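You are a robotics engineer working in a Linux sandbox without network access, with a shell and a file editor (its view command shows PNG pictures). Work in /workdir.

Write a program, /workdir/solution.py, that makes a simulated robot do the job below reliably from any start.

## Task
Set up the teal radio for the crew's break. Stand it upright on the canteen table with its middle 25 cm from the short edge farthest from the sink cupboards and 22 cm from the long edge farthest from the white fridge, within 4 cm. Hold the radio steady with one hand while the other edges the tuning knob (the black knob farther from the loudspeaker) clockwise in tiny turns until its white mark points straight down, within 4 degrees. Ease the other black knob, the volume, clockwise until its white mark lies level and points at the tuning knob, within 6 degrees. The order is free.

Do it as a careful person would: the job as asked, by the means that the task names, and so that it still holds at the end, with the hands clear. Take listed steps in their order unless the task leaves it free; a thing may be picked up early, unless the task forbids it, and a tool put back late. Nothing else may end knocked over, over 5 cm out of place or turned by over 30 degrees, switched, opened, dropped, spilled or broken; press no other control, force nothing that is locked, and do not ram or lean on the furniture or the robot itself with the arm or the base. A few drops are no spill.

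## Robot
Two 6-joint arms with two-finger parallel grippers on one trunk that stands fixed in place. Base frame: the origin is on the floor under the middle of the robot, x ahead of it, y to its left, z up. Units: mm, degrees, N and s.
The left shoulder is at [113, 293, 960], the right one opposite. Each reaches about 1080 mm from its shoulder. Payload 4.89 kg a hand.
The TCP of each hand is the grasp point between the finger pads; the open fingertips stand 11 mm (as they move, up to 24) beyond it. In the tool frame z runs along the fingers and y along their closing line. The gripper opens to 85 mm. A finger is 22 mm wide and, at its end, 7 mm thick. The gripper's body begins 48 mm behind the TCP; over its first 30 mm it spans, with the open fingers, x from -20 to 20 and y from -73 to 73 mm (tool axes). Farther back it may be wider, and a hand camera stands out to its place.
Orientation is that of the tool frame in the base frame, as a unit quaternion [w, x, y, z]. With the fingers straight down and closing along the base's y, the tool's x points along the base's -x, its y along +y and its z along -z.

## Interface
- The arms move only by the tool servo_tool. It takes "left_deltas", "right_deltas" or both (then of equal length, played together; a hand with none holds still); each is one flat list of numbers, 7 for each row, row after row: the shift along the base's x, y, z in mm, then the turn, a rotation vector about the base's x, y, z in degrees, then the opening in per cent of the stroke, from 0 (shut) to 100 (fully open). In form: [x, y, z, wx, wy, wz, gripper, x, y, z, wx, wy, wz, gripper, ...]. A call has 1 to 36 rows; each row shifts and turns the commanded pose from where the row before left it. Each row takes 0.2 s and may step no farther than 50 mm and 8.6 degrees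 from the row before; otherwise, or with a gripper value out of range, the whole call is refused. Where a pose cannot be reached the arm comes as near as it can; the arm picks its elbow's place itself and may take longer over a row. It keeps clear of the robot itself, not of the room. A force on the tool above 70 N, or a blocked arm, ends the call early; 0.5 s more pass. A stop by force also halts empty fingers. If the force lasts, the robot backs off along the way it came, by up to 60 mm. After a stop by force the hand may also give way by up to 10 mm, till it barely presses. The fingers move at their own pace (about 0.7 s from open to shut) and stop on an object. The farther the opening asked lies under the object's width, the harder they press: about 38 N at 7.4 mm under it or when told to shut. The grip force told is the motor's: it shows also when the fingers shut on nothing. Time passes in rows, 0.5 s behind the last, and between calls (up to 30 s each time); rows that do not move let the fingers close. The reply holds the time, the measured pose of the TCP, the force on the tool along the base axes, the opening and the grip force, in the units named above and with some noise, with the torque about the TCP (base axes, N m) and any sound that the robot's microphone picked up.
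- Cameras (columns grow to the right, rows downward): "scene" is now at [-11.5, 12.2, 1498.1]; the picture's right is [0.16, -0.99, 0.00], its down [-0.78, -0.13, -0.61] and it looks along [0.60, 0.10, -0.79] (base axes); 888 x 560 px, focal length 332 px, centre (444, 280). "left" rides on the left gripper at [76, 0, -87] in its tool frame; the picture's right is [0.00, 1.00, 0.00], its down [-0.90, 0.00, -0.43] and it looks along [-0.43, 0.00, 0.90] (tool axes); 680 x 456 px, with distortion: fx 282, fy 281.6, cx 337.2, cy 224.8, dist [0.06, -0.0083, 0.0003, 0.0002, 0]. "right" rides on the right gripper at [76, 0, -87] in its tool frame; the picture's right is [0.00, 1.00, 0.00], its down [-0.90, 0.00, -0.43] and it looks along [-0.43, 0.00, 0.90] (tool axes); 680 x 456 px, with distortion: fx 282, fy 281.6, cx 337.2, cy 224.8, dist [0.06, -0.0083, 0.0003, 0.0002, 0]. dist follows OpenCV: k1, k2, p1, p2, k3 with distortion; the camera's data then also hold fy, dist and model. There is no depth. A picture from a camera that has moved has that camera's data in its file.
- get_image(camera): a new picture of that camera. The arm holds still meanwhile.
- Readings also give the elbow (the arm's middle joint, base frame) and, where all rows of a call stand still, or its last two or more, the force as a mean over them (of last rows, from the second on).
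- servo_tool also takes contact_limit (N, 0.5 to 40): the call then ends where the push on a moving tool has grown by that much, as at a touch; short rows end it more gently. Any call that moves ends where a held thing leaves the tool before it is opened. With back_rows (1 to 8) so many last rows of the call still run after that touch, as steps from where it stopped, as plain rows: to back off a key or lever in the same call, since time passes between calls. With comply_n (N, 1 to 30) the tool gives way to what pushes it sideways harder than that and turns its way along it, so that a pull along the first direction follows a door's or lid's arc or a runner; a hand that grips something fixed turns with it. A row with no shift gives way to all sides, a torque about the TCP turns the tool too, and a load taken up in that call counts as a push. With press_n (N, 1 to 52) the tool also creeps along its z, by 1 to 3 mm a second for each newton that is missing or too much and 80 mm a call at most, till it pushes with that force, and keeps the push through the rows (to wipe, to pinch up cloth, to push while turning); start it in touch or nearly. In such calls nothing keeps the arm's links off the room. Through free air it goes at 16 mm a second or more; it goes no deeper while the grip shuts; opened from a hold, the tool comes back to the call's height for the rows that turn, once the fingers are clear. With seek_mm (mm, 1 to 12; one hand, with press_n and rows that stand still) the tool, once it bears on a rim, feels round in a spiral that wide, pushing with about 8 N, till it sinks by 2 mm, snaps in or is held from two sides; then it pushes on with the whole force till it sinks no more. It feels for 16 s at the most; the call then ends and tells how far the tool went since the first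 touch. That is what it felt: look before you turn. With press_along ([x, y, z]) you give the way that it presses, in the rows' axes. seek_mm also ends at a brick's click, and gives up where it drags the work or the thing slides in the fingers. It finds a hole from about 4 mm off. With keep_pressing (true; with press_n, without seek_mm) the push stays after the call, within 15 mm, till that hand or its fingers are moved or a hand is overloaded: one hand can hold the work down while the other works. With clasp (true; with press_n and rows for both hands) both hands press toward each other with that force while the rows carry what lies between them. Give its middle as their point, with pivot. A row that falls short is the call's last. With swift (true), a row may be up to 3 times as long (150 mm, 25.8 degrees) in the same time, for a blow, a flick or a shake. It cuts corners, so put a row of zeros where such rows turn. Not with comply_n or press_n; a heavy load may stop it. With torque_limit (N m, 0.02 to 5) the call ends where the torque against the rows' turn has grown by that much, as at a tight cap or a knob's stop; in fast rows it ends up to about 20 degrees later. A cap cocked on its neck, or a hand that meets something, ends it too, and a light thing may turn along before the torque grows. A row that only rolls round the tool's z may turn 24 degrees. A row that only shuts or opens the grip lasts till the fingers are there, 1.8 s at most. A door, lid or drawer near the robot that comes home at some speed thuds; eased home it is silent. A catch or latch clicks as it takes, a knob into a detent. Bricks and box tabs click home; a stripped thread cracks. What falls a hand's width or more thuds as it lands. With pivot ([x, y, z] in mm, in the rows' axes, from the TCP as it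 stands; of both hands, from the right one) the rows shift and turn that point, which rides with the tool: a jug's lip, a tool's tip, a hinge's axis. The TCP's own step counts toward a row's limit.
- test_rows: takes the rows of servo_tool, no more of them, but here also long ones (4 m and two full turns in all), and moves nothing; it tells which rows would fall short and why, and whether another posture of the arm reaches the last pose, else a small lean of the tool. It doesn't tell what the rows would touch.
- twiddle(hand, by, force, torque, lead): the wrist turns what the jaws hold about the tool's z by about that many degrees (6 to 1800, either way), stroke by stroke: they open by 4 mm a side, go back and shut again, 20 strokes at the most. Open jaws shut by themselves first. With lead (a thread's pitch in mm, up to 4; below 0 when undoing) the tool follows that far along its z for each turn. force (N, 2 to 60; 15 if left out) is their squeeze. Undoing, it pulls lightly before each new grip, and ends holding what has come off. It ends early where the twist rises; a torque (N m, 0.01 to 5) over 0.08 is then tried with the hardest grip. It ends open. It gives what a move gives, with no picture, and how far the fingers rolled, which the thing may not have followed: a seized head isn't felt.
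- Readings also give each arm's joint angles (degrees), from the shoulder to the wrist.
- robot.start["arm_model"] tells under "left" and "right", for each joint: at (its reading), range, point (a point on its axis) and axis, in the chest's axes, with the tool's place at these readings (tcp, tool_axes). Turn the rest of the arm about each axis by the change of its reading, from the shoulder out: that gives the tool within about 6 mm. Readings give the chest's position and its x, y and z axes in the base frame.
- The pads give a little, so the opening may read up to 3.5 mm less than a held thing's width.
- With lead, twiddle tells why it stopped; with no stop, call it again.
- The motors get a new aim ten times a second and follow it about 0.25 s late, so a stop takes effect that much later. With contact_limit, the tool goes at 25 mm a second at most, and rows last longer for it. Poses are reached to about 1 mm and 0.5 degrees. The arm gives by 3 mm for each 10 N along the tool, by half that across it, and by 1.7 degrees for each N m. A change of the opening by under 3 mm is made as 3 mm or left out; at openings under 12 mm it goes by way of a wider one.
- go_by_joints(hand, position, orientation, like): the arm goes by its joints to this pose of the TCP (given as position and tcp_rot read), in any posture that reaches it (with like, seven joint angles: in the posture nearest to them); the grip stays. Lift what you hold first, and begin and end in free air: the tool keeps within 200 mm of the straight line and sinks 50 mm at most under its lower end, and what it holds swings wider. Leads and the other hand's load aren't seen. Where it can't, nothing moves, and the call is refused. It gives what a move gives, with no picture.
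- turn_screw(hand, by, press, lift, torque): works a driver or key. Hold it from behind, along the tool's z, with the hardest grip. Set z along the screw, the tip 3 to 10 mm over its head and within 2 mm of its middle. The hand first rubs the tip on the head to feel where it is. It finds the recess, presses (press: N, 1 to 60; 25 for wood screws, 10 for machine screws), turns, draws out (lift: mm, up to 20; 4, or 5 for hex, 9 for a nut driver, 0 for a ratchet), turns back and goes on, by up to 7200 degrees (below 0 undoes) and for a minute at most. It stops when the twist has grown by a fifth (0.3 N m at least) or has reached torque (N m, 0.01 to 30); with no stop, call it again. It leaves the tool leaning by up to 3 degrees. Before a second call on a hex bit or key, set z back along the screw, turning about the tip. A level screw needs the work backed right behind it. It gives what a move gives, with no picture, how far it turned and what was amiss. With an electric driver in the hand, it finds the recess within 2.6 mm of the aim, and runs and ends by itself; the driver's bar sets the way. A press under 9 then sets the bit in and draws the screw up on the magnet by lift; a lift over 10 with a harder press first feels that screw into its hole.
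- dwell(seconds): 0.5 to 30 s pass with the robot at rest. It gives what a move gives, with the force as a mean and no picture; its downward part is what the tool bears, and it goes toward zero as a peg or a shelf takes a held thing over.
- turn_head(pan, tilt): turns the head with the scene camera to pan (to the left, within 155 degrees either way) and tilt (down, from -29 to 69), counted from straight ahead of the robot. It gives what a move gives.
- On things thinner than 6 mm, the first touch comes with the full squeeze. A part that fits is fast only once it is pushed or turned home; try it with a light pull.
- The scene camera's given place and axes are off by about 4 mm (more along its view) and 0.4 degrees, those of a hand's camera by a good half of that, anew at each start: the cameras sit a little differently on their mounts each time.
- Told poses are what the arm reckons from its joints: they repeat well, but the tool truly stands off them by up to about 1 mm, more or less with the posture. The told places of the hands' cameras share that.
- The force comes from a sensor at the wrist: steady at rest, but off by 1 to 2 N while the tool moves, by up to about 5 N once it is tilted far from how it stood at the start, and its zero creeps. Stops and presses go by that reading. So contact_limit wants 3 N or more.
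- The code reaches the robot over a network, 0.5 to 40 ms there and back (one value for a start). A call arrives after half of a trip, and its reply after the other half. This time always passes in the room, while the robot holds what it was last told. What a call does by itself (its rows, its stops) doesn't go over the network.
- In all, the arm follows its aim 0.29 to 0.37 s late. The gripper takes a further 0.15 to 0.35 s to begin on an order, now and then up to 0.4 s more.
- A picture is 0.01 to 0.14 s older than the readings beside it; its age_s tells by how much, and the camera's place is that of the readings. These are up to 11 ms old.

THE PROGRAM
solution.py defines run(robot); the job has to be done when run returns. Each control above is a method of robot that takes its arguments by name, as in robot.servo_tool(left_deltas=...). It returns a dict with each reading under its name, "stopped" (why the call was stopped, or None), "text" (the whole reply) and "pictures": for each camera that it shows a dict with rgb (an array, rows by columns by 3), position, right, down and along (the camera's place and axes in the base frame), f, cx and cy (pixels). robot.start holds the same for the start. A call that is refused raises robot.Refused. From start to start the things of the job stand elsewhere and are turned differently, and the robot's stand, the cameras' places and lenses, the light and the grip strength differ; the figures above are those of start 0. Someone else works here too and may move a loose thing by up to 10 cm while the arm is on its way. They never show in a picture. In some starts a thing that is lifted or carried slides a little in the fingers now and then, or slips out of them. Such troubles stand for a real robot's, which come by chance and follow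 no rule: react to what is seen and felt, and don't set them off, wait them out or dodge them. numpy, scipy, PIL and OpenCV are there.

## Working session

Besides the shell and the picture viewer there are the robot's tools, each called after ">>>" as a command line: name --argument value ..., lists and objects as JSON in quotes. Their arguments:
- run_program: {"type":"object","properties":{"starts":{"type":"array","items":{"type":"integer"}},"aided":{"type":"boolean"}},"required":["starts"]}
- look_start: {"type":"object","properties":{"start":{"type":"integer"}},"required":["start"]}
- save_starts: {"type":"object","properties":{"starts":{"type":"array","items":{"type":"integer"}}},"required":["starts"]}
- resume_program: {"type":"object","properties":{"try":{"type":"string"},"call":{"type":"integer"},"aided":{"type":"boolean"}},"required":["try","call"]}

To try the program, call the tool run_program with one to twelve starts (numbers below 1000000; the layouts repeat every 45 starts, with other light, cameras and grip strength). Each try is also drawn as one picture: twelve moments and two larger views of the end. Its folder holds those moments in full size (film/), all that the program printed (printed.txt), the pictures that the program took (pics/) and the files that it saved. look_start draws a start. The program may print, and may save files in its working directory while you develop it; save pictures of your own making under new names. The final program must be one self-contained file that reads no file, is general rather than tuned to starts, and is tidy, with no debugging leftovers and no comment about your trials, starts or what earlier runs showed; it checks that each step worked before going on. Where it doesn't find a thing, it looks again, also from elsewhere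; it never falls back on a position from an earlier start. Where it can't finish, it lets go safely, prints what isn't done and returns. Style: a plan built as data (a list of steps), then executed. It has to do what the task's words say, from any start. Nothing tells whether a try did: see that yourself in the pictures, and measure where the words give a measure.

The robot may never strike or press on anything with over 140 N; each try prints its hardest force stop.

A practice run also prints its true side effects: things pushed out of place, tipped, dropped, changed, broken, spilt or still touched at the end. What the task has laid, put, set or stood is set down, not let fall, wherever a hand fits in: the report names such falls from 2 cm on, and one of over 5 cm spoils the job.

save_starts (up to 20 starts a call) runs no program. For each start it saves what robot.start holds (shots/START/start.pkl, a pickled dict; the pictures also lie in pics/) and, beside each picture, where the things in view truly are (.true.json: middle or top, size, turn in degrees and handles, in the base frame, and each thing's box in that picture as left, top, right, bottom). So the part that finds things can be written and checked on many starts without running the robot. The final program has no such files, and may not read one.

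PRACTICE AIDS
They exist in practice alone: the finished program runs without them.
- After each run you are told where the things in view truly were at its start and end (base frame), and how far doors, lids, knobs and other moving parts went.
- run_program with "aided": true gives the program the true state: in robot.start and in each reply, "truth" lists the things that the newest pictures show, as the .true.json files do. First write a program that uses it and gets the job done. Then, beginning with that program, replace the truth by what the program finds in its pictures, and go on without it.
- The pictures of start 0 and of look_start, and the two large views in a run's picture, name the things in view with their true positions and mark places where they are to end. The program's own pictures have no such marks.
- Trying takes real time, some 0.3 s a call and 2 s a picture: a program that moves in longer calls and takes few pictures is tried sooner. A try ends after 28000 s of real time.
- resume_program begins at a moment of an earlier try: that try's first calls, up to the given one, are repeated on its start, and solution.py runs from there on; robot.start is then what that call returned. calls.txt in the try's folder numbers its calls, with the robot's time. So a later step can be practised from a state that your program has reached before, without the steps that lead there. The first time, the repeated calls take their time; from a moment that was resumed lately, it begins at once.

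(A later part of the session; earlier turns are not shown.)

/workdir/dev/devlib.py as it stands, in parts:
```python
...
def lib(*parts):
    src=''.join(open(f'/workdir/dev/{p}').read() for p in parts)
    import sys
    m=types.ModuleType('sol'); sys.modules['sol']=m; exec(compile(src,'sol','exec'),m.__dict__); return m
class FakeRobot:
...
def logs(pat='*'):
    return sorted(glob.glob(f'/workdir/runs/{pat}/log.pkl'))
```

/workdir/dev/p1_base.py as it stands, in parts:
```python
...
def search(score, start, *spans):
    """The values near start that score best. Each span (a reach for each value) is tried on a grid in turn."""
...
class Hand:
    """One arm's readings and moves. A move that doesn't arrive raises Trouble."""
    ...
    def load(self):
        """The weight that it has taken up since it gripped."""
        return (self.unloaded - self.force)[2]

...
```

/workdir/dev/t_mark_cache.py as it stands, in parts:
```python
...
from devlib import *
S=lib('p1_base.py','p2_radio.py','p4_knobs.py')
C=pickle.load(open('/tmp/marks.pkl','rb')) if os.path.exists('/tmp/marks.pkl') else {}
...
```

```bash
cd /workdir/runs/013_start140; ls; cat printed.txt | head -20; grep -n '' dev.txt | sed -n '55,110p' | cut -c1-260
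```

```text
calls.txt
dev.txt
film
film.png
log.pkl
pics
printed.txt
solution.py
  call 88 stopped in row 8 (right hand): the force on the tool passed its limit at 70 N (the readings are from after the stop); the commanded pose is now the measured one
Couldn't ease the volume knob round: the right hand's turn was stopped in row 8 (right hand): the force on the tool passed its limit at 70 N (the readings are from after the stop); the commanded pose is now the measured one
Done: the radio stands at its place with both knobs set.
55:   55 servo 8 l [649.0, 92.9, 968.5] F[-0.2, 0.5, 0.2] T[-0.09, 0.0, 0.02] w44.6 g0.0 t120.2 []
56:  look radio err [-0.  -3.6 -2.3] yaw -0.3 sc 1.006
57:   57 servo 5 l [649.3, 92.7, 917.1] F[0.3, 0.6, 0.1] T[-0.09, 0.05, 0.0] w44.6 g0.2 t123.9 []
58:   58 servo  l [649.6, 92.8, 917.2] F[1.6, 0.8, 0.0] T[-0.09, -0.01, 0.14] w11.6 g41.3 t125.9 []
59:[58 175s 281M] hold radio err [-0.4 -1.9 -2.3] yaw -0.3 sc 1.006 
60:   59 servo  l [649.6, 92.8, 917.2] F[2.1, 0.9, 0.0] T[-0.28, -0.15, 0.11] w11.6 g42.0 r [548.6, -26.3, 1115.8] F[1.7, 5.2, 5.3] T[-0.3, 0.79, -0.61] w85.1 g0.0 t128.7 []
61:   60 servo  l [649.7, 92.9, 917.2] F[1.5, 1.4, 0.1] T[-0.16, -0.01, 0.16] w11.6 g42.0 r [548.6, -26.9, 844.1] F[2.2, 5.5, 5.4] T[-0.3, 0.8, -0.61] w85.1 g0.2 t131.9 []
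62:   61 servo 8 l [649.7, 92.8, 917.2] F[1.6, 0.8, 0.3] T[-0.05, 0.01, 0.17] w11.6 g41.8 r [548.7, -26.1, 793.9] F[1.3, 5.6, 5.7] T[-0.36, 0.83, -0.66] w85.1 g0.0 t134.9 []
63:   62 servo  l [649.6, 92.8, 917.2] F[1.7, 0.5, 0.6] T[0.06, 0.07, 0.2] w11.6 g41.6 r [537.5, 0.9, 793.8] F[2.2, 4.9, 5.3] T[-0.31, 0.78, -0.53] w85.1 g0.1 t136.5 []
64:   64 servo  l [649.7, 92.9, 917.2] F[1.7, 1.0, 0.2] T[-0.09, 0.02, 0.17] w11.6 g42.0 r [559.7, -55.0, 793.7] F[1.9, 6.0, 5.2] T[-0.32, 0.76, -0.71] w85.1 g0.1 t138.7 []
65:   66 servo  l [649.7, 92.9, 917.2] F[1.9, 0.2, 0.9] T[0.17, 0.15, 0.2] w11.6 g41.9 r [572.4, -17.3, 794.7] F[1.8, 4.8, 5.5] T[-0.35, 0.8, -0.56] w85.1 g0.0 t140.7 []
66:[67 202s 281M] find_knobs radio err [-0.4 -1.9 -2.3] yaw -0.3 sc 1.006 [-1.  -0.3 -2.2] [-0.8 -0.  -2.4] cam [-1.6  0.   0. ]
67:   68 servo  l [649.6, 92.8, 917.2] F[1.3, 1.3, 0.3] T[-0.19, -0.06, 0.14] w11.6 g41.9 r [572.4, -17.3, 794.7] F[1.7, 4.9, 5.6] T[-0.35, 0.81, -0.59] w34.3 g0.0 t142.7 []
68:   69 servo  l [649.6, 92.8, 917.2] F[1.5, 1.1, 0.5] T[-0.13, 0.0, 0.16] w11.6 g41.5 r [571.7, 10.6, 783.0] F[1.7, 5.3, 5.4] T[-0.29, 0.78, -0.62] w34.3 g0.0 t144.3 []
69:   70 servo 5 l [649.6, 92.8, 917.2] F[1.7, 1.2, 0.4] T[-0.11, 0.04, 0.17] w11.6 g42.0 r [601.3, 20.7, 784.2] F[1.6, 5.9, 5.3] T[-0.31, 0.79, -0.71] w34.3 g0.0 t146.9 []
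70:  volume rest 50.9 [140.0, 40.0]
71:   72 servo  l [649.7, 92.8, 917.2] F[1.3, 0.8, 0.4] T[-0.16, -0.03, 0.19] w11.6 g41.9 r [601.2, 20.9, 784.2] F[1.7, 7.4, 5.1] T[-0.3, 0.76, -0.76] w27.1 g18.3 t148.3 []
72:   73 servo  l [649.7, 92.8, 917.2] F[2.1, 0.2, 0.0] T[0.1, 0.02, 0.2] w11.6 g41.5 r [601.0, 20.9, 784.3] F[0.6, 4.8, 6.6] T[-0.32, 0.82, -0.88] w27.1 g18.1 t150.5 []
73:   74 servo  l [649.7, 92.8, 917.2] F[1.2, 1.0, 0.1] T[-0.13, -0.07, 0.14] w11.6 g41.2 r [601.1, 20.8, 784.2] F[1.3, 5.7, 5.5] T[-0.32, 0.81, -0.68] w34.6 g0.2 t151.7 []
74:   75 servo  l [649.7, 92.8, 917.2] F[1.4, 0.8, 0.2] T[-0.1, -0.02, 0.18] w11.6 g41.7 r [599.2, 22.1, 783.2] F[1.9, 5.9, 5.4] T[-0.3, 0.77, -0.69] w34.6 g0.1 t153.0 []
75:  volume rest 41.6 [140.0, 48.4]
76:   77 servo  l [649.7, 92.9, 917.1] F[1.6, 1.5, 0.1] T[-0.38, -0.18, 0.13] w11.6 g41.8 r [599.6, 20.9, 783.0] F[3.2, 3.5, 5.5] T[-0.33, 0.83, -0.84] w26.7 g17.0 t154.4 []
77:   78 servo  l [649.6, 92.8, 917.1] F[1.2, 1.4, 0.0] T[-0.21, -0.06, 0.15] w11.6 g41.3 r [599.1, 21.1, 783.1] F[-1.8, 3.8, 5.4] T[-0.4, 0.95, -0.65] w26.7 g17.1 t156.6 []
78:   79 servo  l [649.6, 92.8, 917.1] F[1.1, 1.1, 0.2] T[-0.09, 0.01, 0.1] w11.6 g41.6 r [599.1, 21.1, 783.1] F[1.6, 5.6, 5.1] T[-0.32, 0.76, -0.69] w34.6 g0.0 t158.6 []
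79:   80 servo  l [649.6, 92.8, 917.1] F[0.3, 0.7, 1.2] T[0.14, 0.1, 0.14] w11.6 g42.3 r [600.9, 22.0, 784.2] F[1.7, 5.3, 5.0] T[-0.3, 0.75, -0.62] w34.6 g0.0 t160.0 []
80:  volume rest 32.8 [140.0, 57.5]
81:   82 servo  l [649.6, 92.8, 917.1] F[1.2, 1.5, 0.4] T[-0.1, -0.06, 0.08] w11.6 g42.1 r [601.0, 21.1, 784.1] F[2.1, 3.1, 5.5] T[-0.33, 0.79, -0.88] w26.7 g16.8 t161.4 []
82:   83 servo  l [649.5, 93.0, 917.3] F[0.7, 0.3, 0.2] T[-0.1, -0.02, 0.06] w11.6 g41.5 r [600.0, 21.4, 783.7] F[0.8, 3.8, 5.9] T[-0.35, 0.9, -0.61] w26.7 g16.9 t163.6 []
83:   84 servo  l [649.3, 92.5, 916.8] F[-1.3, -1.7, 0.0] T[-0.14, -0.01, 0.06] w11.6 g42.0 r [599.4, 21.0, 782.5] F[1.9, 5.9, 5.5] T[-0.37, 0.82, -0.69] w34.3 g0.0 t166.1 []
84:   85 servo  l [649.3, 92.5, 916.8] F[-1.1, -1.7, -0.2] T[-0.15, 0.02, 0.05] w11.6 g41.8 r [602.2, 22.1, 784.9] F[1.6, 5.6, 5.8] T[-0.34, 0.83, -0.64] w34.3 g0.1 t167.5 []
85:  volume rest 26.4 [140.0, 65.4]
86:   87 servo  l [649.1, 92.6, 916.8] F[-1.2, 0.1, 0.0] T[-0.11, -0.05, -0.06] w11.6 g41.8 r [602.3, 21.8, 785.2] F[2.3, 4.2, 5.1] T[-0.26, 0.73, -0.89] w27.7 g19.2 t169.3 []
87:  call 88 stopped in row 8 (right hand): the force on the tool passed its limit at 70 N (the readings are from after the stop); the commanded pose is now the measured one
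88:   88 servo  l [648.7, 92.2, 915.6] F[2.3, -1.8, 0.0] T[0.01, -0.02, 0.21] w11.6 g42.3 r [600.0, 22.0, 783.0] F[-0.1, 4.8, 7.1] T[-0.41, 0.88, -0.54] w26.7 g17.3 STOP t171.6 []
89:[88 256s 281M] set_knob radio err [ 0.6 -1.9 -2.3] yaw 0.7 sc 1.006 
90:   89 servo  l [648.4, 92.3, 915.5] F[-1.0, -0.8, 0.1] T[-0.21, -0.04, 0.05] w11.6 g41.9 r [599.9, 22.2, 781.8] F[3.6, 6.4, 8.4] T[-0.39, 0.9, -0.64] w34.6 g0.1 t173.7 []
91:   90 servo  l [648.4, 92.3, 915.5] F[-0.6, -1.0, 0.0] T[-0.09, 0.03, 0.06] w11.6 g41.2 r [572.6, 10.4, 785.3] F[2.2, 6.1, 7.0] T[-0.34, 0.97, -0.71] w34.6 g0.1 t175.2 []
92:   91 servo  l [648.4, 92.3, 915.5] F[-0.7, -1.1, -0.1] T[-0.13, 0.0, 0.04] w11.6 g41.9 r [548.5, -27.0, 844.3] F[2.4, 5.8, 4.9] T[-0.31, 0.74, -0.67] w34.6 g0.0 t177.2 []
93:   92 servo  l [648.4, 92.3, 915.5] F[-0.9, -1.0, 0.1] T[-0.06, -0.02, 0.03] w11.6 g41.5 r [548.5, -27.5, 1116.2] F[1.8, 6.0, 4.9] T[-0.29, 0.74, -0.72] w34.6 g0.1 t182.0 []
94:   93 servo  l [648.4, 92.4, 915.6] F[-1.1, -0.6, -0.1] T[-0.08, -0.02, 0.04] w11.6 g41.7 r [651.0, -285.8, 1214.7] F[1.3, 7.2, 4.8] T[-0.06, 0.74, -1.0] w34.6 g0.1 t184.8 []
95:   94 servo  l [648.4, 92.5, 916.6] F[-0.3, 0.5, -0.3] T[-0.09, -0.02, 0.0] w43.9 g0.1 t186.2 []
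96:   95 servo  l [649.2, 92.9, 968.8] F[-0.2, 1.0, -0.2] T[-0.15, -0.01, 0.0] w43.9 g0.0 t188.0 []
97:   96 servo  l [650.0, 93.6, 1087.7] F[0.2, 0.6, -0.3] T[-0.09, 0.02, -0.02] w43.9 g0.0 t190.6 []
98:   97 servo  l [509.0, 286.1, 1208.8] F[-0.3, 0.5, 0.2] T[-0.08, -0.04, 0.0] w43.9 g0.0 t193.6 []
99:   98 servo  l [508.9, 286.0, 1208.9] F[-0.4, 0.6, 0.1] T[-0.09, -0.05, -0.01] w84.8 g0.0 t195.0 []
100:   99 go_by  r [509.7, -286.3, 1209.8] F[1.0, 1.4, -0.2] T[-0.24, 0.14, -0.03] w34.6 g0.0 t199.3 []
101:   100 servo  r [508.9, -286.0, 1209.4] F[0.7, 0.5, -0.3] T[-0.1, 0.1, -0.01] w84.8 g0.0 t200.9 []
102:[100 293s 281M] raise_hands radio err [ 1.6 -1.9 -2.3] yaw 0.7 sc 1.006 
103:   101 turn_   t202.1 []
104:   103 servo  l [518.7, 244.9, 1213.4] F[-1.3, 1.6, -0.3] T[-0.24, -0.15, 0.01] w84.8 g0.1 t203.8 []
105:   105 servo  l [508.9, 286.6, 1209.8] F[-0.1, 0.2, 0.0] T[-0.02, -0.02, 0.01] w84.8 g0.0 t205.6 []
106:   106 servo  r [512.6, -180.8, 1233.7] F[1.6, 0.2, 0.6] T[-0.09, 0.18, 0.05] w84.8 g0.0 t207.6 []
107:   108 servo  r [508.6, -285.6, 1209.3] F[0.8, 0.7, -0.4] T[-0.12, 0.11, 0.0] w84.8 g0.1 t209.7 []
108:[108 305s 281M] find_radio radio err [-0.4 -2.1 -2.3] yaw 0.6 sc 1.006 
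109:[108 307s 317M] map_things radio err [-0.4 -2.1 -2.3] yaw 0.6 sc 1.006 
110:[108 307s 317M] bring_to_bench radio err [-0.4 -2.1 -2.3] yaw 0.6 sc 1.006 cost 0.06 holder left
```

```bash
cd /workdir/runs/013_start163; grep -v '^   [0-9]' dev.txt | cut -c1-200 | awk 'NR<20 || /check|find_knobs|Could/ || (prev ~ /tuning rest [0-9]\./) {print} {prev=$0}' | head -60; grep -v '^   [0-9]' dev.txt | grep -B6 check_marks | cut -c1-200
```

```text
[4 11s 101M] raise_hands None 
[12 25s 185M] find_radio radio err [-1.5  0.4  1.3] yaw -0.1 sc 0.998 
[18 42s 201M] find_table radio err [-1.5  0.4  1.3] yaw -0.1 sc 0.998 
[24 58s 225M] find_place radio err [-1.5  0.4  1.3] yaw -0.1 sc 0.998 goal err [ 1.4 -0.8  1.3]
[24 59s 247M] map_things radio err [-1.5  0.4  1.3] yaw -0.1 sc 0.998 
  look radio err [-0.7 -0.3  1.3] yaw -0.2 sc 0.998
  look radio err [-0.7  0.1  1.8] yaw -0.3 sc 0.998
  carry 0.56 left [  0. -18.   0.] [ 904.  295. -156.] [ 657.  134. -156.] [657. 134. -67.] [657. 134. -67.] radio err [-1.8 -0.   1.8] yaw -0.1 sc 0.998
  aside 0.0 tilt 0 [[657.0, 136.0, 921.0]] [737.0, 929.0]
  look radio err [ 1.6 -0.9  1.8] yaw 0.3 sc 0.998
[49 150s 276M] bring_to_bench radio err [ 1.6 -0.9  1.8] yaw 0.3 sc 0.998 cost 0.59 holder left
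  look radio err [0.1 0.6 1.8] yaw 0.2 sc 0.998
  look radio err [-0.1  1.4  1.8] yaw 0.3 sc 0.998
[59 185s 276M] hold radio err [0.1 0.6 1.8] yaw 0.2 sc 0.998 
[68 215s 276M] find_knobs radio err [0.1 0.6 1.8] yaw 0.2 sc 0.998 [ 0.1  0.2 -0. ] [ 0.1  1.1 -0.3] cam [ 3.8 -2.4 -4. ]
  volume rest 49.1 [140.0, 40.0]
  volume rest 41.1 [140.0, 49.0]
  volume rest 31.4 [140.0, 58.1]
  volume rest 23.6 [140.0, 66.6]
[146 402s 276M] check_marks radio err [0.1 0.6 1.8] yaw 0.2 sc 0.998 
[180 504s 318M] find_knobs radio err [ 0.2  0.1 -0.5] yaw 0.4 sc 1.005 [ 0.4  1.1 -0.4] [ 0.2  0.8 -0.7] cam [ 3.8 -2.4 -4. ]
[190 531s 318M] set_knob radio err [ 0.2  0.1 -0.5] yaw 0.4 sc 1.005 
[193 537s 318M] check_marks radio err [ 0.2  0.1 -0.5] yaw 0.4 sc 1.005 
[210 579s 318M] check_place radio err [-1.3 -0.3 -0.5] yaw 0.9 sc 1.005 
  tuning rest 15.6 [164.1, 90.0]
  tuning rest 12.6 [168.4, 90.0]
  tuning rest -1.1 [180.3, 90.0]
[143 396s 276M] set_knob radio err [0.1 0.6 1.8] yaw 0.2 sc 0.998 
  volume rest 0.3 [180.2, 90.0]
  tuning rest 3.1 [180.2, 90.0]
[146 402s 276M] check_marks radio err [0.1 0.6 1.8] yaw 0.2 sc 0.998 
--
  volume rest 0.0 [180.0, 90.0]
[185 519s 318M] set_knob radio err [ 0.2  0.1 -0.5] yaw 0.4 sc 1.005 
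  tuning rest 0.1 [180.0, 90.0]
[190 531s 318M] set_knob radio err [ 0.2  0.1 -0.5] yaw 0.4 sc 1.005 
  volume rest -0.4 [180.0, 90.0]
  tuning rest 1.4 [180.0, 90.0]
[193 537s 318M] check_marks radio err [ 0.2  0.1 -0.5] yaw 0.4 sc 1.005 
```

```bash
cd /workdir/runs/013_start140; ls pics | sed -n 15,45p | tr '\n' ' '; sed -n 70,92p calls.txt | cut -c1-250; cat ../../dev/devlib.py; cat /tmp/mont.py
```

```text
021_right.json 021_right.png 025_left.json 025_left.png 029_right.json 029_right.png 033_left.json 033_left.png 037_left.json 037_left.png 058_left.json 058_left.png 062_left.json 062_left.png 069_left.json 069_left.png 073_left.json 073_left.png 082_right.json 082_right.png 084_right.json 084_right.png 086_right.json 086_right.png 091_right.json 091_right.png 097_right.json 097_right.png 102_right.json 102_right.png 108_right.json 70 146.9 s servo_tool
71 146.9 s get_image
72 148.3 s servo_tool
73 150.5 s servo_tool
74 151.7 s servo_tool
75 153.0 s servo_tool
76 153.1 s get_image
77 154.4 s servo_tool
78 156.6 s servo_tool
79 158.6 s servo_tool
80 160.0 s servo_tool
81 160.0 s get_image
82 161.4 s servo_tool
83 163.6 s servo_tool
84 166.1 s servo_tool
85 167.5 s servo_tool
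86 167.5 s get_image
87 169.3 s servo_tool
88 171.6 s servo_tool
89 173.7 s servo_tool
90 175.2 s servo_tool
91 177.2 s servo_tool
92 182.0 s servo_tool
import pickle, glob, re, types, time, json
import numpy as np, cv2
def lib(*parts):
    src=''.join(open(f'/workdir/dev/{p}').read() for p in parts)
    import sys
    m=types.ModuleType('sol'); sys.modules['sol']=m; exec(compile(src,'sol','exec'),m.__dict__); return m
class FakeRobot:
    def __init__(s,st): s.start=st
def load(S,path,names=None):
    st,shots,th=pickle.load(open(path,'rb')); views={}
    for n,(p,rd) in shots.items():
        if names and n not in names: continue
        p=dict(p); p['rgb']=cv2.imdecode(p['rgb'],1)
        hs=[S.Hand(FakeRobot(st),rd,h).bulk() for h in ('left','right')]
        cam='scene' if 'dist' not in p else min(('left','right'),key=lambda h:np.linalg.norm(np.subtract(rd[h+'_position'],p['position'])))
        views[n]=S.View(cam,p,(np.vstack([h[0] for h in hs]),np.concatenate([h[1] for h in hs])))
    return st,views,th
def show(v,mask=True):
    im=np.clip(v.rgb,0,255).astype(np.uint8).copy()
    if mask:
        cs,_=cv2.findContours((~v.open).astype(np.uint8),cv2.RETR_LIST,cv2.CHAIN_APPROX_NONE); cv2.drawContours(im,cs,-1,(255,0,0),1)
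    return im
def sheet(ims,out,cols=3,scale=1):
    ims=[np.dstack([i]*3) if i.ndim==2 else i for i in ims]
    w=max(i.shape[1] for i in ims); h=max(i.shape[0] for i in ims); rows=(len(ims)+cols-1)//cols
    S=np.zeros((h*rows,w*cols,3),np.uint8)
    for k,i in enumerate(ims): S[k//cols*h:k//cols*h+i.shape[0],k%cols*w:k%cols*w+i.shape[1]]=np.clip(i,0,255)
    if scale!=1: S=cv2.resize(S,None,fx=scale,fy=scale,interpolation=cv2.INTER_AREA if scale<1 else cv2.INTER_CUBIC)
    cv2.imwrite(out,S[...,::-1])
def surveys():
    return sorted(((int(re.search(r'start(\d+)',p)[1]),p) for p in glob.glob('/workdir/runs/*/survey.pkl')))
def load_shot(S,i):
    st=pickle.load(open(f'/workdir/shots/{i}/start.pkl','rb')); th={}
    for c in ('scene','left','right'):
        for t in json.load(open(f'/workdir/shots/{i}/pics/000_{c}.true.json'))['things']: th.setdefault(t['name'],t)
    hs=[S.Hand(FakeRobot(st),st,h).bulk() for h in ('left','right')]
    balls=(np.vstack([h[0] for h in hs]),np.concatenate([h[1] for h in hs]))
    return st,{c:S.View(c,p,balls) for c,p in st['pictures'].items()},th
def load_old(S,path):
    st=pickle.load(open('/workdir/shots/0/start.pkl','rb')); p,tr,rd=pickle.load(open(path,'rb'))
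    hs=[S.Hand(FakeRobot(st),rd,h).bulk() for h in ('left','right')]
    return S.View('hand',p,(np.vstack([h[0] for h in hs]),np.concatenate([h[1] for h in hs]))),{t['name']:t for t in tr},rd
def true_radio(S,t): return S.Radio(t['centre'][0],t['centre'][1],t['foot_top_z'][0],t['yaw'])
def overlay(S,v,r,size=420,edges=True):
    pts,nr=r.outline(v); px=v.project(r.point(pts)); lo=np.clip(px.min(0)-15,0,None); hi=np.minimum(px.max(0)+15,v.shape[::-1]); k=size/(hi-lo).max()
    M=np.array([[k,0,-k*lo[0]],[0,k,-k*lo[1]]]); im=cv2.warpAffine(show(v,False),M,(size,size),flags=cv2.INTER_CUBIC)
    def dots(P,c):
        for q in P: cv2.circle(im,tuple(np.round((q-lo)*k).astype(int).tolist()),1,c,-1)
    dots(px,(255,0,0))
    if edges: dots(S.teal_edges(r,v,0,4)[2],(255,255,0))
    dots(v.project(r.point(np.vstack([r.AERIAL[1::3],r.HANDLE,r.KNOBS]))),(0,0,255)); dots(v.project(r.point(r.SPEAKER)),(255,0,255))
    return im
def draw_table(S,v,im,t,col):
    P=np.concatenate([np.linspace(a,b,40) for a,b in (([-1,-1,0],[1,-1,0]),([1,-1,0],[1,1,0]),([1,1,0],[-1,1,0]),([-1,1,0],[-1,-1,0]))])*np.r_[t.half,0]
    for q in v.project(t.point(P)): cv2.circle(im,tuple(np.round(q).astype(int).tolist()),1,col,-1)
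    return im
def load_log(S,path,want=lambda step,cam,rd,n:True):
    """yields (view, readings, truth, step, call) with camera errors calibrated as in the job"""
    st,log,state=pickle.load(open(path,'rb')); shades={'left':[],'right':[]}; err={'left':np.zeros(3),'right':np.zeros(3)}
    for step,cam,p,rd,th,n in log:
        hands={h:S.Hand(FakeRobot(st),rd,h) for h in ('left','right')}
        cal=cam in hands and hands[cam].width>84 and len(shades[cam])<6
        w=want(step,cam,rd,n)
        if not (cal or w): continue
        p=dict(p); p['rgb']=cv2.imdecode(p['rgb'],1)
        hs=[h.bulk() for h in hands.values()]
        v=S.View(cam,p,(np.vstack([h[0] for h in hs]),np.concatenate([h[1] for h in hs])))
        if cal:
            shades[cam].append(v.shade().mean(-1)); err[cam]=S.camera_error(v,hands[cam].pose,np.mean(shades[cam],0))
        if cam in hands: v.position+=hands[cam].pose[1]@err[cam]
        if w: yield v,rd,th,step,n
def logs(pat='*'):
    return sorted(glob.glob(f'/workdir/runs/{pat}/log.pkl'))
import sys
from PIL import Image
def mont(files,out,cols=2,scale=1):
    ims=[Image.open(f).convert('RGB') for f in files]
    w=max(i.width for i in ims);h=max(i.height for i in ims)
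    rows=(len(ims)+cols-1)//cols
    im=Image.new('RGB',(w*cols,h*rows))
    for i,m in enumerate(ims): im.paste(m,((i%cols)*w,(i//cols)*h))
    if scale!=1: im=im.resize((int(im.width*scale),int(im.height*scale)),Image.LANCZOS)
    im.save(out)
if __name__=='__main__':
    mont(sys.argv[4:],sys.argv[1],int(sys.argv[2]),float(sys.argv[3]))
```

```bash
cd /workdir/runs/013_start140; ls pics | grep png | sed -n 20,32p | tr '\n' ' '; ls film; python3 /tmp/mont.py /tmp/a.png 2 1 pics/091_right.png pics/108_right.png; python3 - <<'E'
import pickle
st,log,state=pickle.load(open('log.pkl','rb'))
for step,cam,p,rd,th,n in log:
    if 66<n<90: print(n, rd['right_joint angles'], rd['right_tcp_rot'], rd['right_elbow'], th['radio']['centre'], th['radio']['yaw'], th['radio volume knob']['pivot'])
print(th['canteen table top'])
E
```

```text
091_right.png 097_right.png 102_right.png 108_right.png 127_scene.png 129_left.png 132_right.png 138_left.png 142_left.png 150_right.png 152_right.png 154_right.png 158_right.png 00_0s.png
01_16s.png
02_40s.png
03_63s.png
04_90s.png
05_110s.png
06_144s.png
07_172s.png
08_213s.png
09_255s.png
10_317s.png
11_357s.png
67 [29.5, 43.2, 0.0, 119.9, 73.2, -98.5, 0.0] [-0.129, 0.695, 0.129, 0.695] [310.0, -271.1, 1270.0] [650.0, 95.0, 826.0] -69.0 [628.0, 31.0, 786.0]
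71 [31.9, 47.2, 0.0, 111.5, 68.9, -100.9, 0.0] [-0.129, 0.694, 0.128, 0.696] [320.9, -249.2, 1248.9] [650.0, 95.0, 826.0] -69.0 [628.0, 31.0, 786.0]
76 [32.4, 47.4, 0.0, 111.4, 68.9, -101.7, 0.3] [-0.128, 0.695, 0.125, 0.696] [320.0, -246.8, 1248.1] [650.0, 95.0, 826.0] -69.0 [628.0, 31.0, 786.0]
81 [32.2, 47.5, 0.0, 111.3, 69.6, -101.4, 0.1] [-0.13, 0.692, 0.126, 0.699] [322.1, -247.1, 1246.9] [649.0, 95.0, 826.0] -69.0 [628.0, 31.0, 786.0]
86 [32.0, 47.7, 0.0, 111.4, 70.4, -101.0, 0.2] [-0.133, 0.688, 0.124, 0.703] [323.0, -247.0, 1245.9] [649.0, 94.0, 826.0] -69.0 [627.0, 30.0, 786.0]
{'name': 'canteen table top', 'top': [942.0, -30.0, 730.0], 'size': [1084.0, 634.0], 'yaw': -43.0}
```

View /tmp/a.png

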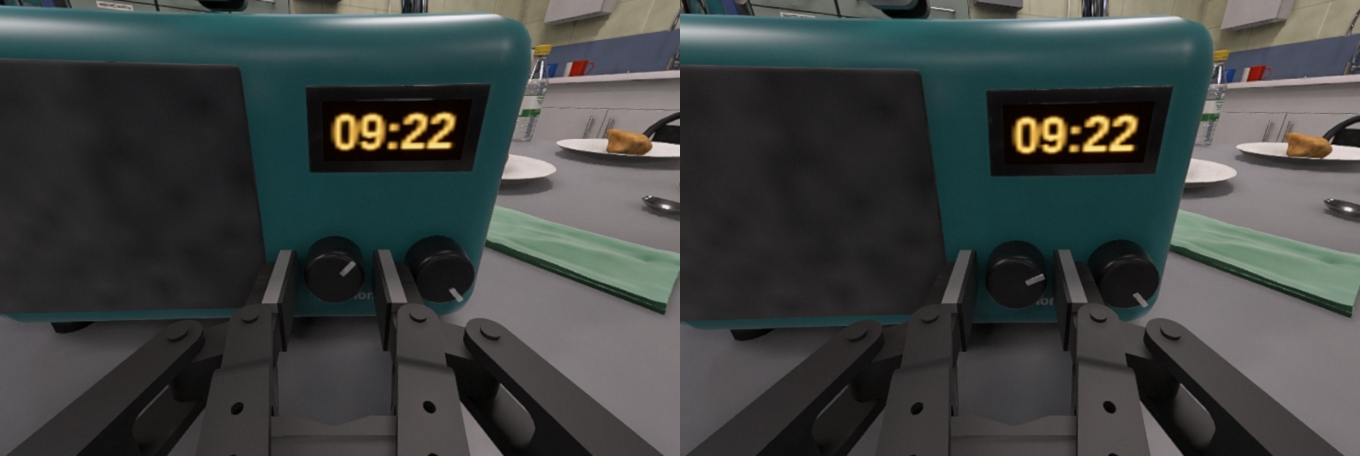

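```bash
cd /workdir/dev; cat > t_strokes.py <<'E'
import pickle,glob,re,sys
import numpy as np
from devlib import *
from scipy.spatial.transform import Rotation as R
S=lib('p1_base.py')
for p in logs(sys.argv[1]):
    st,log,state=pickle.load(open(p,'rb'))
    rows=[]
    for step,cam,pic,rd,th,n in log:
        if 'knob round' in step:
            h=S.Hand(FakeRobot(st),rd,cam); pos,rot=h.pose
            tz=th['canteen table top']['top'][2] if 'canteen table top' in th else state[-1][1][1][-1]
            rows.append([pos[2]-tz,np.degrees(np.arcsin(rot[2,2])),pos[2]-h.build.tool*rot[2,2]-tz])
    if not rows: continue
    rows=np.array(rows)
    # durations of the calls
    L=[l for l in open(p.replace('log.pkl','dev.txt'))]
    T=[];ink=False;last=None;G=[]
    for l in L:
        if 'find_knobs' in l: ink=True
        if 'check_marks' in l or 'raise_hands' in l: ink=False
        m=re.match(r'   (\d+) servo.* t([\d.]+)',l)
        if m:
            t=float(m[2]); w=re.search(cam[0]+r' \[[^\]]*\] F\[[^\]]*\] T\[[^\]]*\] w([\d.]+) g([\d.]+)',l)
            if w and ink:
                w,g=float(w[1]),float(w[2])
                if last and last[1]<30 and w>30: T.append(round(t-last[0],1)); G.append(last[2])
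                last=(t,w,g)
    print(p.split('/')[-2],cam,'tcp z %.1f..%.1f pitch %.1f..%.1f wrist z %.1f..%.1f'%tuple(np.c_[rows.min(0),rows.max(0)].ravel()),'g',np.round(np.median(G),0) if G else '', 'open t',*T)
E
python3 t_strokes.py '01[0-3]*'
```

```text
010_start0 right tcp z 54.1..55.5 pitch -0.2..0.2 wrist z 54.2..56.0 g  open t
011_start103 right tcp z 53.5..55.3 pitch -0.3..0.5 wrist z 52.3..55.7 g  open t
011_start105 right tcp z 55.3..56.3 pitch -0.2..0.3 wrist z 54.9..56.4 g  open t
011_start109 right tcp z 54.6..56.0 pitch -0.4..0.2 wrist z 54.3..56.8 g  open t
011_start111 right tcp z 54.5..56.3 pitch -0.3..0.3 wrist z 54.1..57.4 g  open t
011_start123 right tcp z 55.2..57.0 pitch -0.5..0.3 wrist z 54.2..58.8 g  open t
011_start128 right tcp z 54.4..55.5 pitch -0.2..0.3 wrist z 53.8..56.1 g  open t
011_start131 right tcp z 55.4..57.1 pitch -0.3..0.5 wrist z 53.4..57.3 g  open t
011_start132 right tcp z 54.5..55.8 pitch -0.4..0.4 wrist z 52.7..57.0 g  open t
011_start93 right tcp z 55.7..57.2 pitch -0.2..0.4 wrist z 54.0..57.5 g  open t
012_start120 right tcp z 56.0..57.2 pitch -0.3..0.3 wrist z 55.3..57.7 g  open t
012_start123 right tcp z 54.7..56.5 pitch -0.2..0.3 wrist z 54.1..57.3 g 20.0 open t 1.2 2.1 1.6 2.0 1.6 1.7 1.7 1.2 1.2 1.1 1.5 1.2 1.6 1.2 1.2
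012_start128 right tcp z 55.4..56.3 pitch -0.2..0.2 wrist z 54.6..57.3 g  open t
012_start132 right tcp z 54.5..56.0 pitch -0.2..0.3 wrist z 53.3..56.5 g 18.0 open t 1.7 1.3 1.3 2.3 1.8 1.7 1.8 1.2 1.2 1.3 1.3 1.3 1.3 1.7
012_start134 right tcp z 55.1..56.8 pitch -0.3..0.5 wrist z 53.9..57.7 g  open t
012_start96 right tcp z 53.3..55.4 pitch -0.3..0.5 wrist z 51.5..56.0 g  open t
013_start139 right tcp z 53.5..55.2 pitch -0.3..0.6 wrist z 51.7..56.4 g 26.0 open t 1.6 1.9 1.3 1.7 1.3 1.2 1.2 1.3 1.3 1.2 1.2 1.2 1.3
013_start140 right tcp z 52.7..54.9 pitch -0.3..1.3 wrist z 49.3..54.8 g 17.0 open t 1.2 2.0 2.5 2.1 2.0 1.6 1.6 1.2 1.8 1.2 1.2 1.2 1.2 1.2
013_start149 right tcp z 55.2..56.5 pitch -0.3..0.2 wrist z 55.0..57.4 g 16.0 open t 1.3 1.8 1.3 1.8 1.3 1.2 1.3 1.3 1.3 1.3 1.9 1.3 1.3
013_start152 right tcp z 54.8..56.4 pitch -0.4..0.4 wrist z 54.0..58.0 g  open t
013_start158 right tcp z 55.6..57.2 pitch -0.2..0.2 wrist z 55.4..57.6 g  open t
013_start163 right tcp z 55.0..56.6 pitch -0.4..0.3 wrist z 54.5..58.1 g 26.0 open t 1.2 1.2 1.6 1.2 1.3 1.2 1.2 1.2 1.2 1.2 1.2 1.2 1.6
013_start170 right tcp z 54.9..56.0 pitch -0.3..0.4 wrist z 53.5..57.3 g 20.0 open t 1.8 2.4 1.3 1.3 1.3 1.7 1.8 1.3 2.0 2.0 1.7 1.3 1.3 1.3
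013_start172 right tcp z 55.1..56.3 pitch -0.3..0.3 wrist z 53.9..57.3 g 20.0 open t 1.2 1.2 1.2 1.2 1.2 1.2 1.2 1.6 1.7 1.2 1.2 1.2 1.3
```

```bash
cd /workdir/runs/013_start140; python3 /tmp/mont.py /tmp/a.png 2 1 film/06_144s.png film/07_172s.png; grep -n '' dev.txt | sed -n '125,175p' | cut -c1-220 | sed 's/T\[[^]]*\]//g'
```

```text
125:   123 servo  l [648.7, 92.9, 918.2] F[-1.9, 0.2, 0.0]  w11.6 g41.8 r [558.3, -54.4, 794.3] F[2.0, 6.1, 5.6]  w84.8 g0.2 t246.1 []
126:   125 servo  l [648.7, 92.9, 918.2] F[-2.1, 0.0, -0.1]  w11.6 g41.9 r [570.7, -18.2, 795.2] F[2.0, 5.8, 5.1]  w84.8 g0.1 t247.9 []
127:[126 362s 317M] find_knobs radio err [ 0.8 -2.  -1.6] yaw 0.5 sc 1.006 [-1.1  1.  -2.5] [-1.4  0.1 -2.5] cam [-1.6  0.   0. ]
128:   127 servo  l [648.7, 92.9, 918.2] F[-2.0, 0.1, -0.1]  w11.6 g41.7 r [570.6, -18.3, 795.3] F[2.0, 5.8, 5.1]  w33.7 g0.0 t249.9 []
129:   128 servo  l [648.7, 92.9, 918.2] F[-1.6, -0.2, 0.1]  w11.6 g42.3 r [570.4, 11.4, 783.4] F[2.2, 5.7, 5.1]  w33.7 g0.0 t251.6 []
130:   129 servo 5 l [648.7, 92.9, 918.2] F[-1.9, -0.1, -0.2]  w11.6 g41.1 r [598.4, 21.7, 783.3] F[2.3, 5.7, 4.9]  w33.7 g0.2 t254.1 []
131:  volume rest 27.3 [140.0, 64.3]
132:   131 servo  l [648.7, 92.9, 918.2] F[-1.9, 0.1, 0.0]  w11.6 g42.0 r [598.4, 21.5, 783.4] F[2.5, 5.2, 4.9]  w27.1 g16.8 t255.5 []
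133:   132 servo  l [648.7, 92.8, 918.2] F[-1.3, 0.3, 0.1]  w11.6 g41.5 r [598.1, 21.5, 783.5] F[1.2, 5.9, 5.6]  w27.1 g16.7 t257.7 []
134:   133 servo  l [648.7, 92.8, 918.2] F[-1.8, -0.1, -0.1]  w11.6 g41.9 r [597.9, 21.5, 783.6] F[2.1, 6.1, 5.5]  w34.6 g0.1 t259.7 []
135:   134 servo  l [648.7, 92.8, 918.2] F[-1.9, -0.4, -0.1]  w11.6 g42.0 r [598.9, 21.8, 782.7] F[2.2, 6.0, 6.5]  w34.6 g0.0 t261.1 []
136:  volume rest 17.6 [140.0, 72.8]
137:   136 servo  l [648.7, 92.9, 918.2] F[-2.1, 0.2, 0.3]  w11.6 g41.9 r [598.8, 21.6, 782.8] F[2.3, 6.6, 5.2]  w27.1 g16.9 t263.1 []
138:   137 servo  l [648.8, 92.7, 917.8] F[-0.2, -3.2, 0.0]  w11.6 g41.7 r [598.0, 21.5, 782.6] F[9.0, 9.2, 17.5]  w26.4 g20.4 t265.3 []
139:   138 servo  l [648.8, 92.7, 917.4] F[-0.9, -3.1, -0.3]  w11.6 g41.8 r [598.0, 21.7, 781.6] F[3.2, 6.9, 9.9]  w34.3 g0.1 t266.9 ['click']
140:   139 servo  l [648.8, 92.8, 917.4] F[-0.6, -2.7, -0.3]  w11.6 g42.0 r [597.8, 22.3, 784.3] F[0.2, 6.3, 10.7]  w34.3 g0.0 t268.3 []
141:  volume rest -0.5 [140.0, 89.9]
142:   141 servo  l [648.9, 92.8, 917.4] F[-0.6, -2.7, 0.0]  w11.6 g41.6 r [571.7, 11.4, 783.9] F[4.9, 6.3, 9.8]  w34.3 g0.1 t270.5 []
143:[141 405s 317M] set_knob radio err [ 0.8 -2.  -1.6] yaw 0.5 sc 1.006 
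144:   142 servo  l [648.9, 92.8, 917.4] F[-0.7, -2.8, -0.1]  w11.6 g41.3 r [571.7, 11.4, 783.8] F[4.8, 6.4, 9.1]  w34.3 g0.1 t271.3 []
145:   143 servo  l [649.1, 92.9, 917.4] F[-0.4, -2.6, -0.1]  w11.6 g41.7 r [586.1, -32.6, 783.5] F[2.2, 6.5, 5.6]  w34.3 g0.1 t273.1 []
146:   144 servo 5 l [649.1, 93.0, 917.4] F[-0.3, -2.9, -0.2]  w11.6 g42.4 r [615.6, -22.5, 783.1] F[1.9, 5.7, 5.5]  w34.3 g0.0 t275.7 []
147:  tuning rest 38.6 [140.0, 90.0]
148:   146 servo  l [649.1, 93.0, 917.4] F[-0.3, -2.4, 0.0]  w11.6 g41.9 r [615.5, -22.1, 783.1] F[0.9, 7.7, 6.1]  w27.1 g18.0 t277.0 []
149:   147 servo  l [649.1, 93.0, 917.4] F[-0.5, -3.0, 0.0]  w11.6 g41.2 r [615.5, -21.9, 783.3] F[2.2, 6.2, 5.4]  w27.1 g18.0 t278.4 []
150:   148 servo  l [649.1, 93.0, 917.4] F[-0.6, -2.6, 0.0]  w11.6 g41.4 r [615.5, -21.9, 783.2] F[2.0, 5.7, 5.8]  w34.6 g0.0 t280.0 []
151:   149 servo  l [649.1, 93.0, 917.4] F[-0.7, -2.6, -0.3]  w11.6 g41.8 r [614.8, -22.1, 783.4] F[2.1, 6.0, 5.2]  w34.6 g0.1 t281.2 []
152:  tuning rest 36.4 [144.2, 90.0]
153:   151 servo  l [649.1, 93.0, 917.4] F[-0.2, -2.9, -0.2]  w11.6 g41.5 r [614.8, -22.2, 783.3] F[2.0, 5.8, 5.2]  w26.7 g16.3 t282.6 []
154:   152 servo  l [649.1, 93.1, 917.4] F[-0.4, -2.2, -0.1]  w11.6 g41.9 r [614.7, -22.0, 783.4] F[2.0, 6.1, 5.7]  w26.7 g16.2 t283.9 []
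155:   153 servo  l [649.1, 93.1, 917.4] F[-0.6, -2.0, -0.2]  w11.6 g41.2 r [614.8, -22.1, 783.3] F[2.5, 6.1, 5.1]  w34.3 g0.0 t285.1 []
156:   154 servo  l [649.1, 93.1, 917.4] F[-0.4, -2.3, 0.0]  w11.6 g41.5 r [614.8, -22.3, 783.2] F[2.2, 5.7, 5.4]  w34.3 g0.0 t286.3 []
157:  tuning rest 31.4 [148.7, 90.0]
158:   156 servo  l [649.1, 93.1, 917.4] F[-0.9, -2.8, -0.2]  w11.6 g42.4 r [614.8, -22.1, 783.2] F[2.1, 7.4, 5.7]  w26.7 g16.7 t287.7 []
159:   157 servo  l [649.1, 93.1, 917.4] F[-0.6, -2.5, -0.3]  w11.6 g41.5 r [614.8, -22.0, 783.2] F[2.2, 6.0, 5.2]  w26.7 g16.7 t289.1 []
160:   158 servo  l [649.1, 93.1, 917.4] F[-0.6, -2.4, -0.3]  w11.6 g41.9 r [614.8, -22.1, 783.2] F[2.4, 6.1, 5.3]  w34.3 g0.0 t290.9 []
161:   159 servo  l [649.1, 93.1, 917.4] F[-0.5, -2.4, 0.0]  w11.6 g42.1 r [614.8, -22.2, 783.9] F[2.4, 6.1, 5.5]  w34.3 g0.2 t292.1 []
162:  tuning rest 26.4 [152.4, 90.0]
163:   161 servo  l [649.1, 93.1, 917.4] F[-0.1, -3.0, -0.3]  w11.6 g42.0 r [614.8, -22.1, 783.9] F[1.9, 6.1, 5.8]  w26.7 g16.5 t293.4 []
164:   162 servo  l [649.0, 93.1, 917.4] F[-0.1, -2.9, -0.1]  w11.6 g41.3 r [614.8, -22.1, 783.7] F[1.6, 6.1, 6.1]  w26.7 g16.5 t294.8 []
165:   163 servo  l [649.1, 93.1, 917.4] F[-0.8, -2.0, -0.2]  w11.6 g41.5 r [614.8, -22.1, 783.7] F[2.3, 5.8, 5.9]  w34.3 g0.0 t296.0 []
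166:   164 servo  l [649.1, 93.1, 917.4] F[-0.5, -2.4, -0.2]  w11.6 g41.8 r [614.6, -21.9, 783.6] F[2.4, 5.7, 5.5]  w34.6 g0.0 t297.2 []
167:  tuning rest 22.7 [156.3, 90.0]
168:   166 servo  l [649.1, 93.1, 917.4] F[-0.5, -2.4, -0.1]  w11.6 g41.1 r [614.7, -22.0, 783.7] F[2.5, 5.1, 5.7]  w27.1 g16.9 t298.6 []
169:   167 servo  l [649.0, 93.1, 917.4] F[-0.6, -2.9, -0.1]  w11.6 g41.9 r [614.6, -21.9, 783.6] F[2.2, 7.2, 5.5]  w27.1 g17.3 t299.9 []
170:   168 servo  l [649.1, 93.1, 917.5] F[-0.7, -1.7, -0.3]  w11.6 g41.4 r [614.6, -22.0, 783.5] F[2.2, 6.1, 5.4]  w34.6 g0.1 t301.1 []
171:   169 servo  l [649.1, 93.2, 917.5] F[-0.7, -2.2, -0.2]  w11.6 g42.0 r [614.8, -22.6, 783.6] F[2.3, 6.2, 5.4]  w34.6 g0.1 t302.3 []
172:  tuning rest 18.7 [160.1, 90.0]
173:   171 servo  l [649.2, 93.2, 917.5] F[-0.1, -2.0, -0.1]  w11.6 g41.9 r [615.0, -22.2, 783.5] F[0.0, 5.9, 6.0]  w27.1 g16.4 t303.7 []
174:   172 servo  l [649.1, 93.1, 917.4] F[-0.2, -2.8, -0.2]  w11.6 g41.9 r [615.0, -22.2, 783.4] F[2.0, 6.7, 5.1]  w27.1 g16.5 t305.1 []
175:   173 servo  l [649.1, 93.1, 917.4] F[-0.7, -2.1, -0.1]  w11.6 g42.1 r [615.0, -22.2, 783.4] F[2.1, 6.0, 5.3]  w34.6 g0.1 t306.3 []
```

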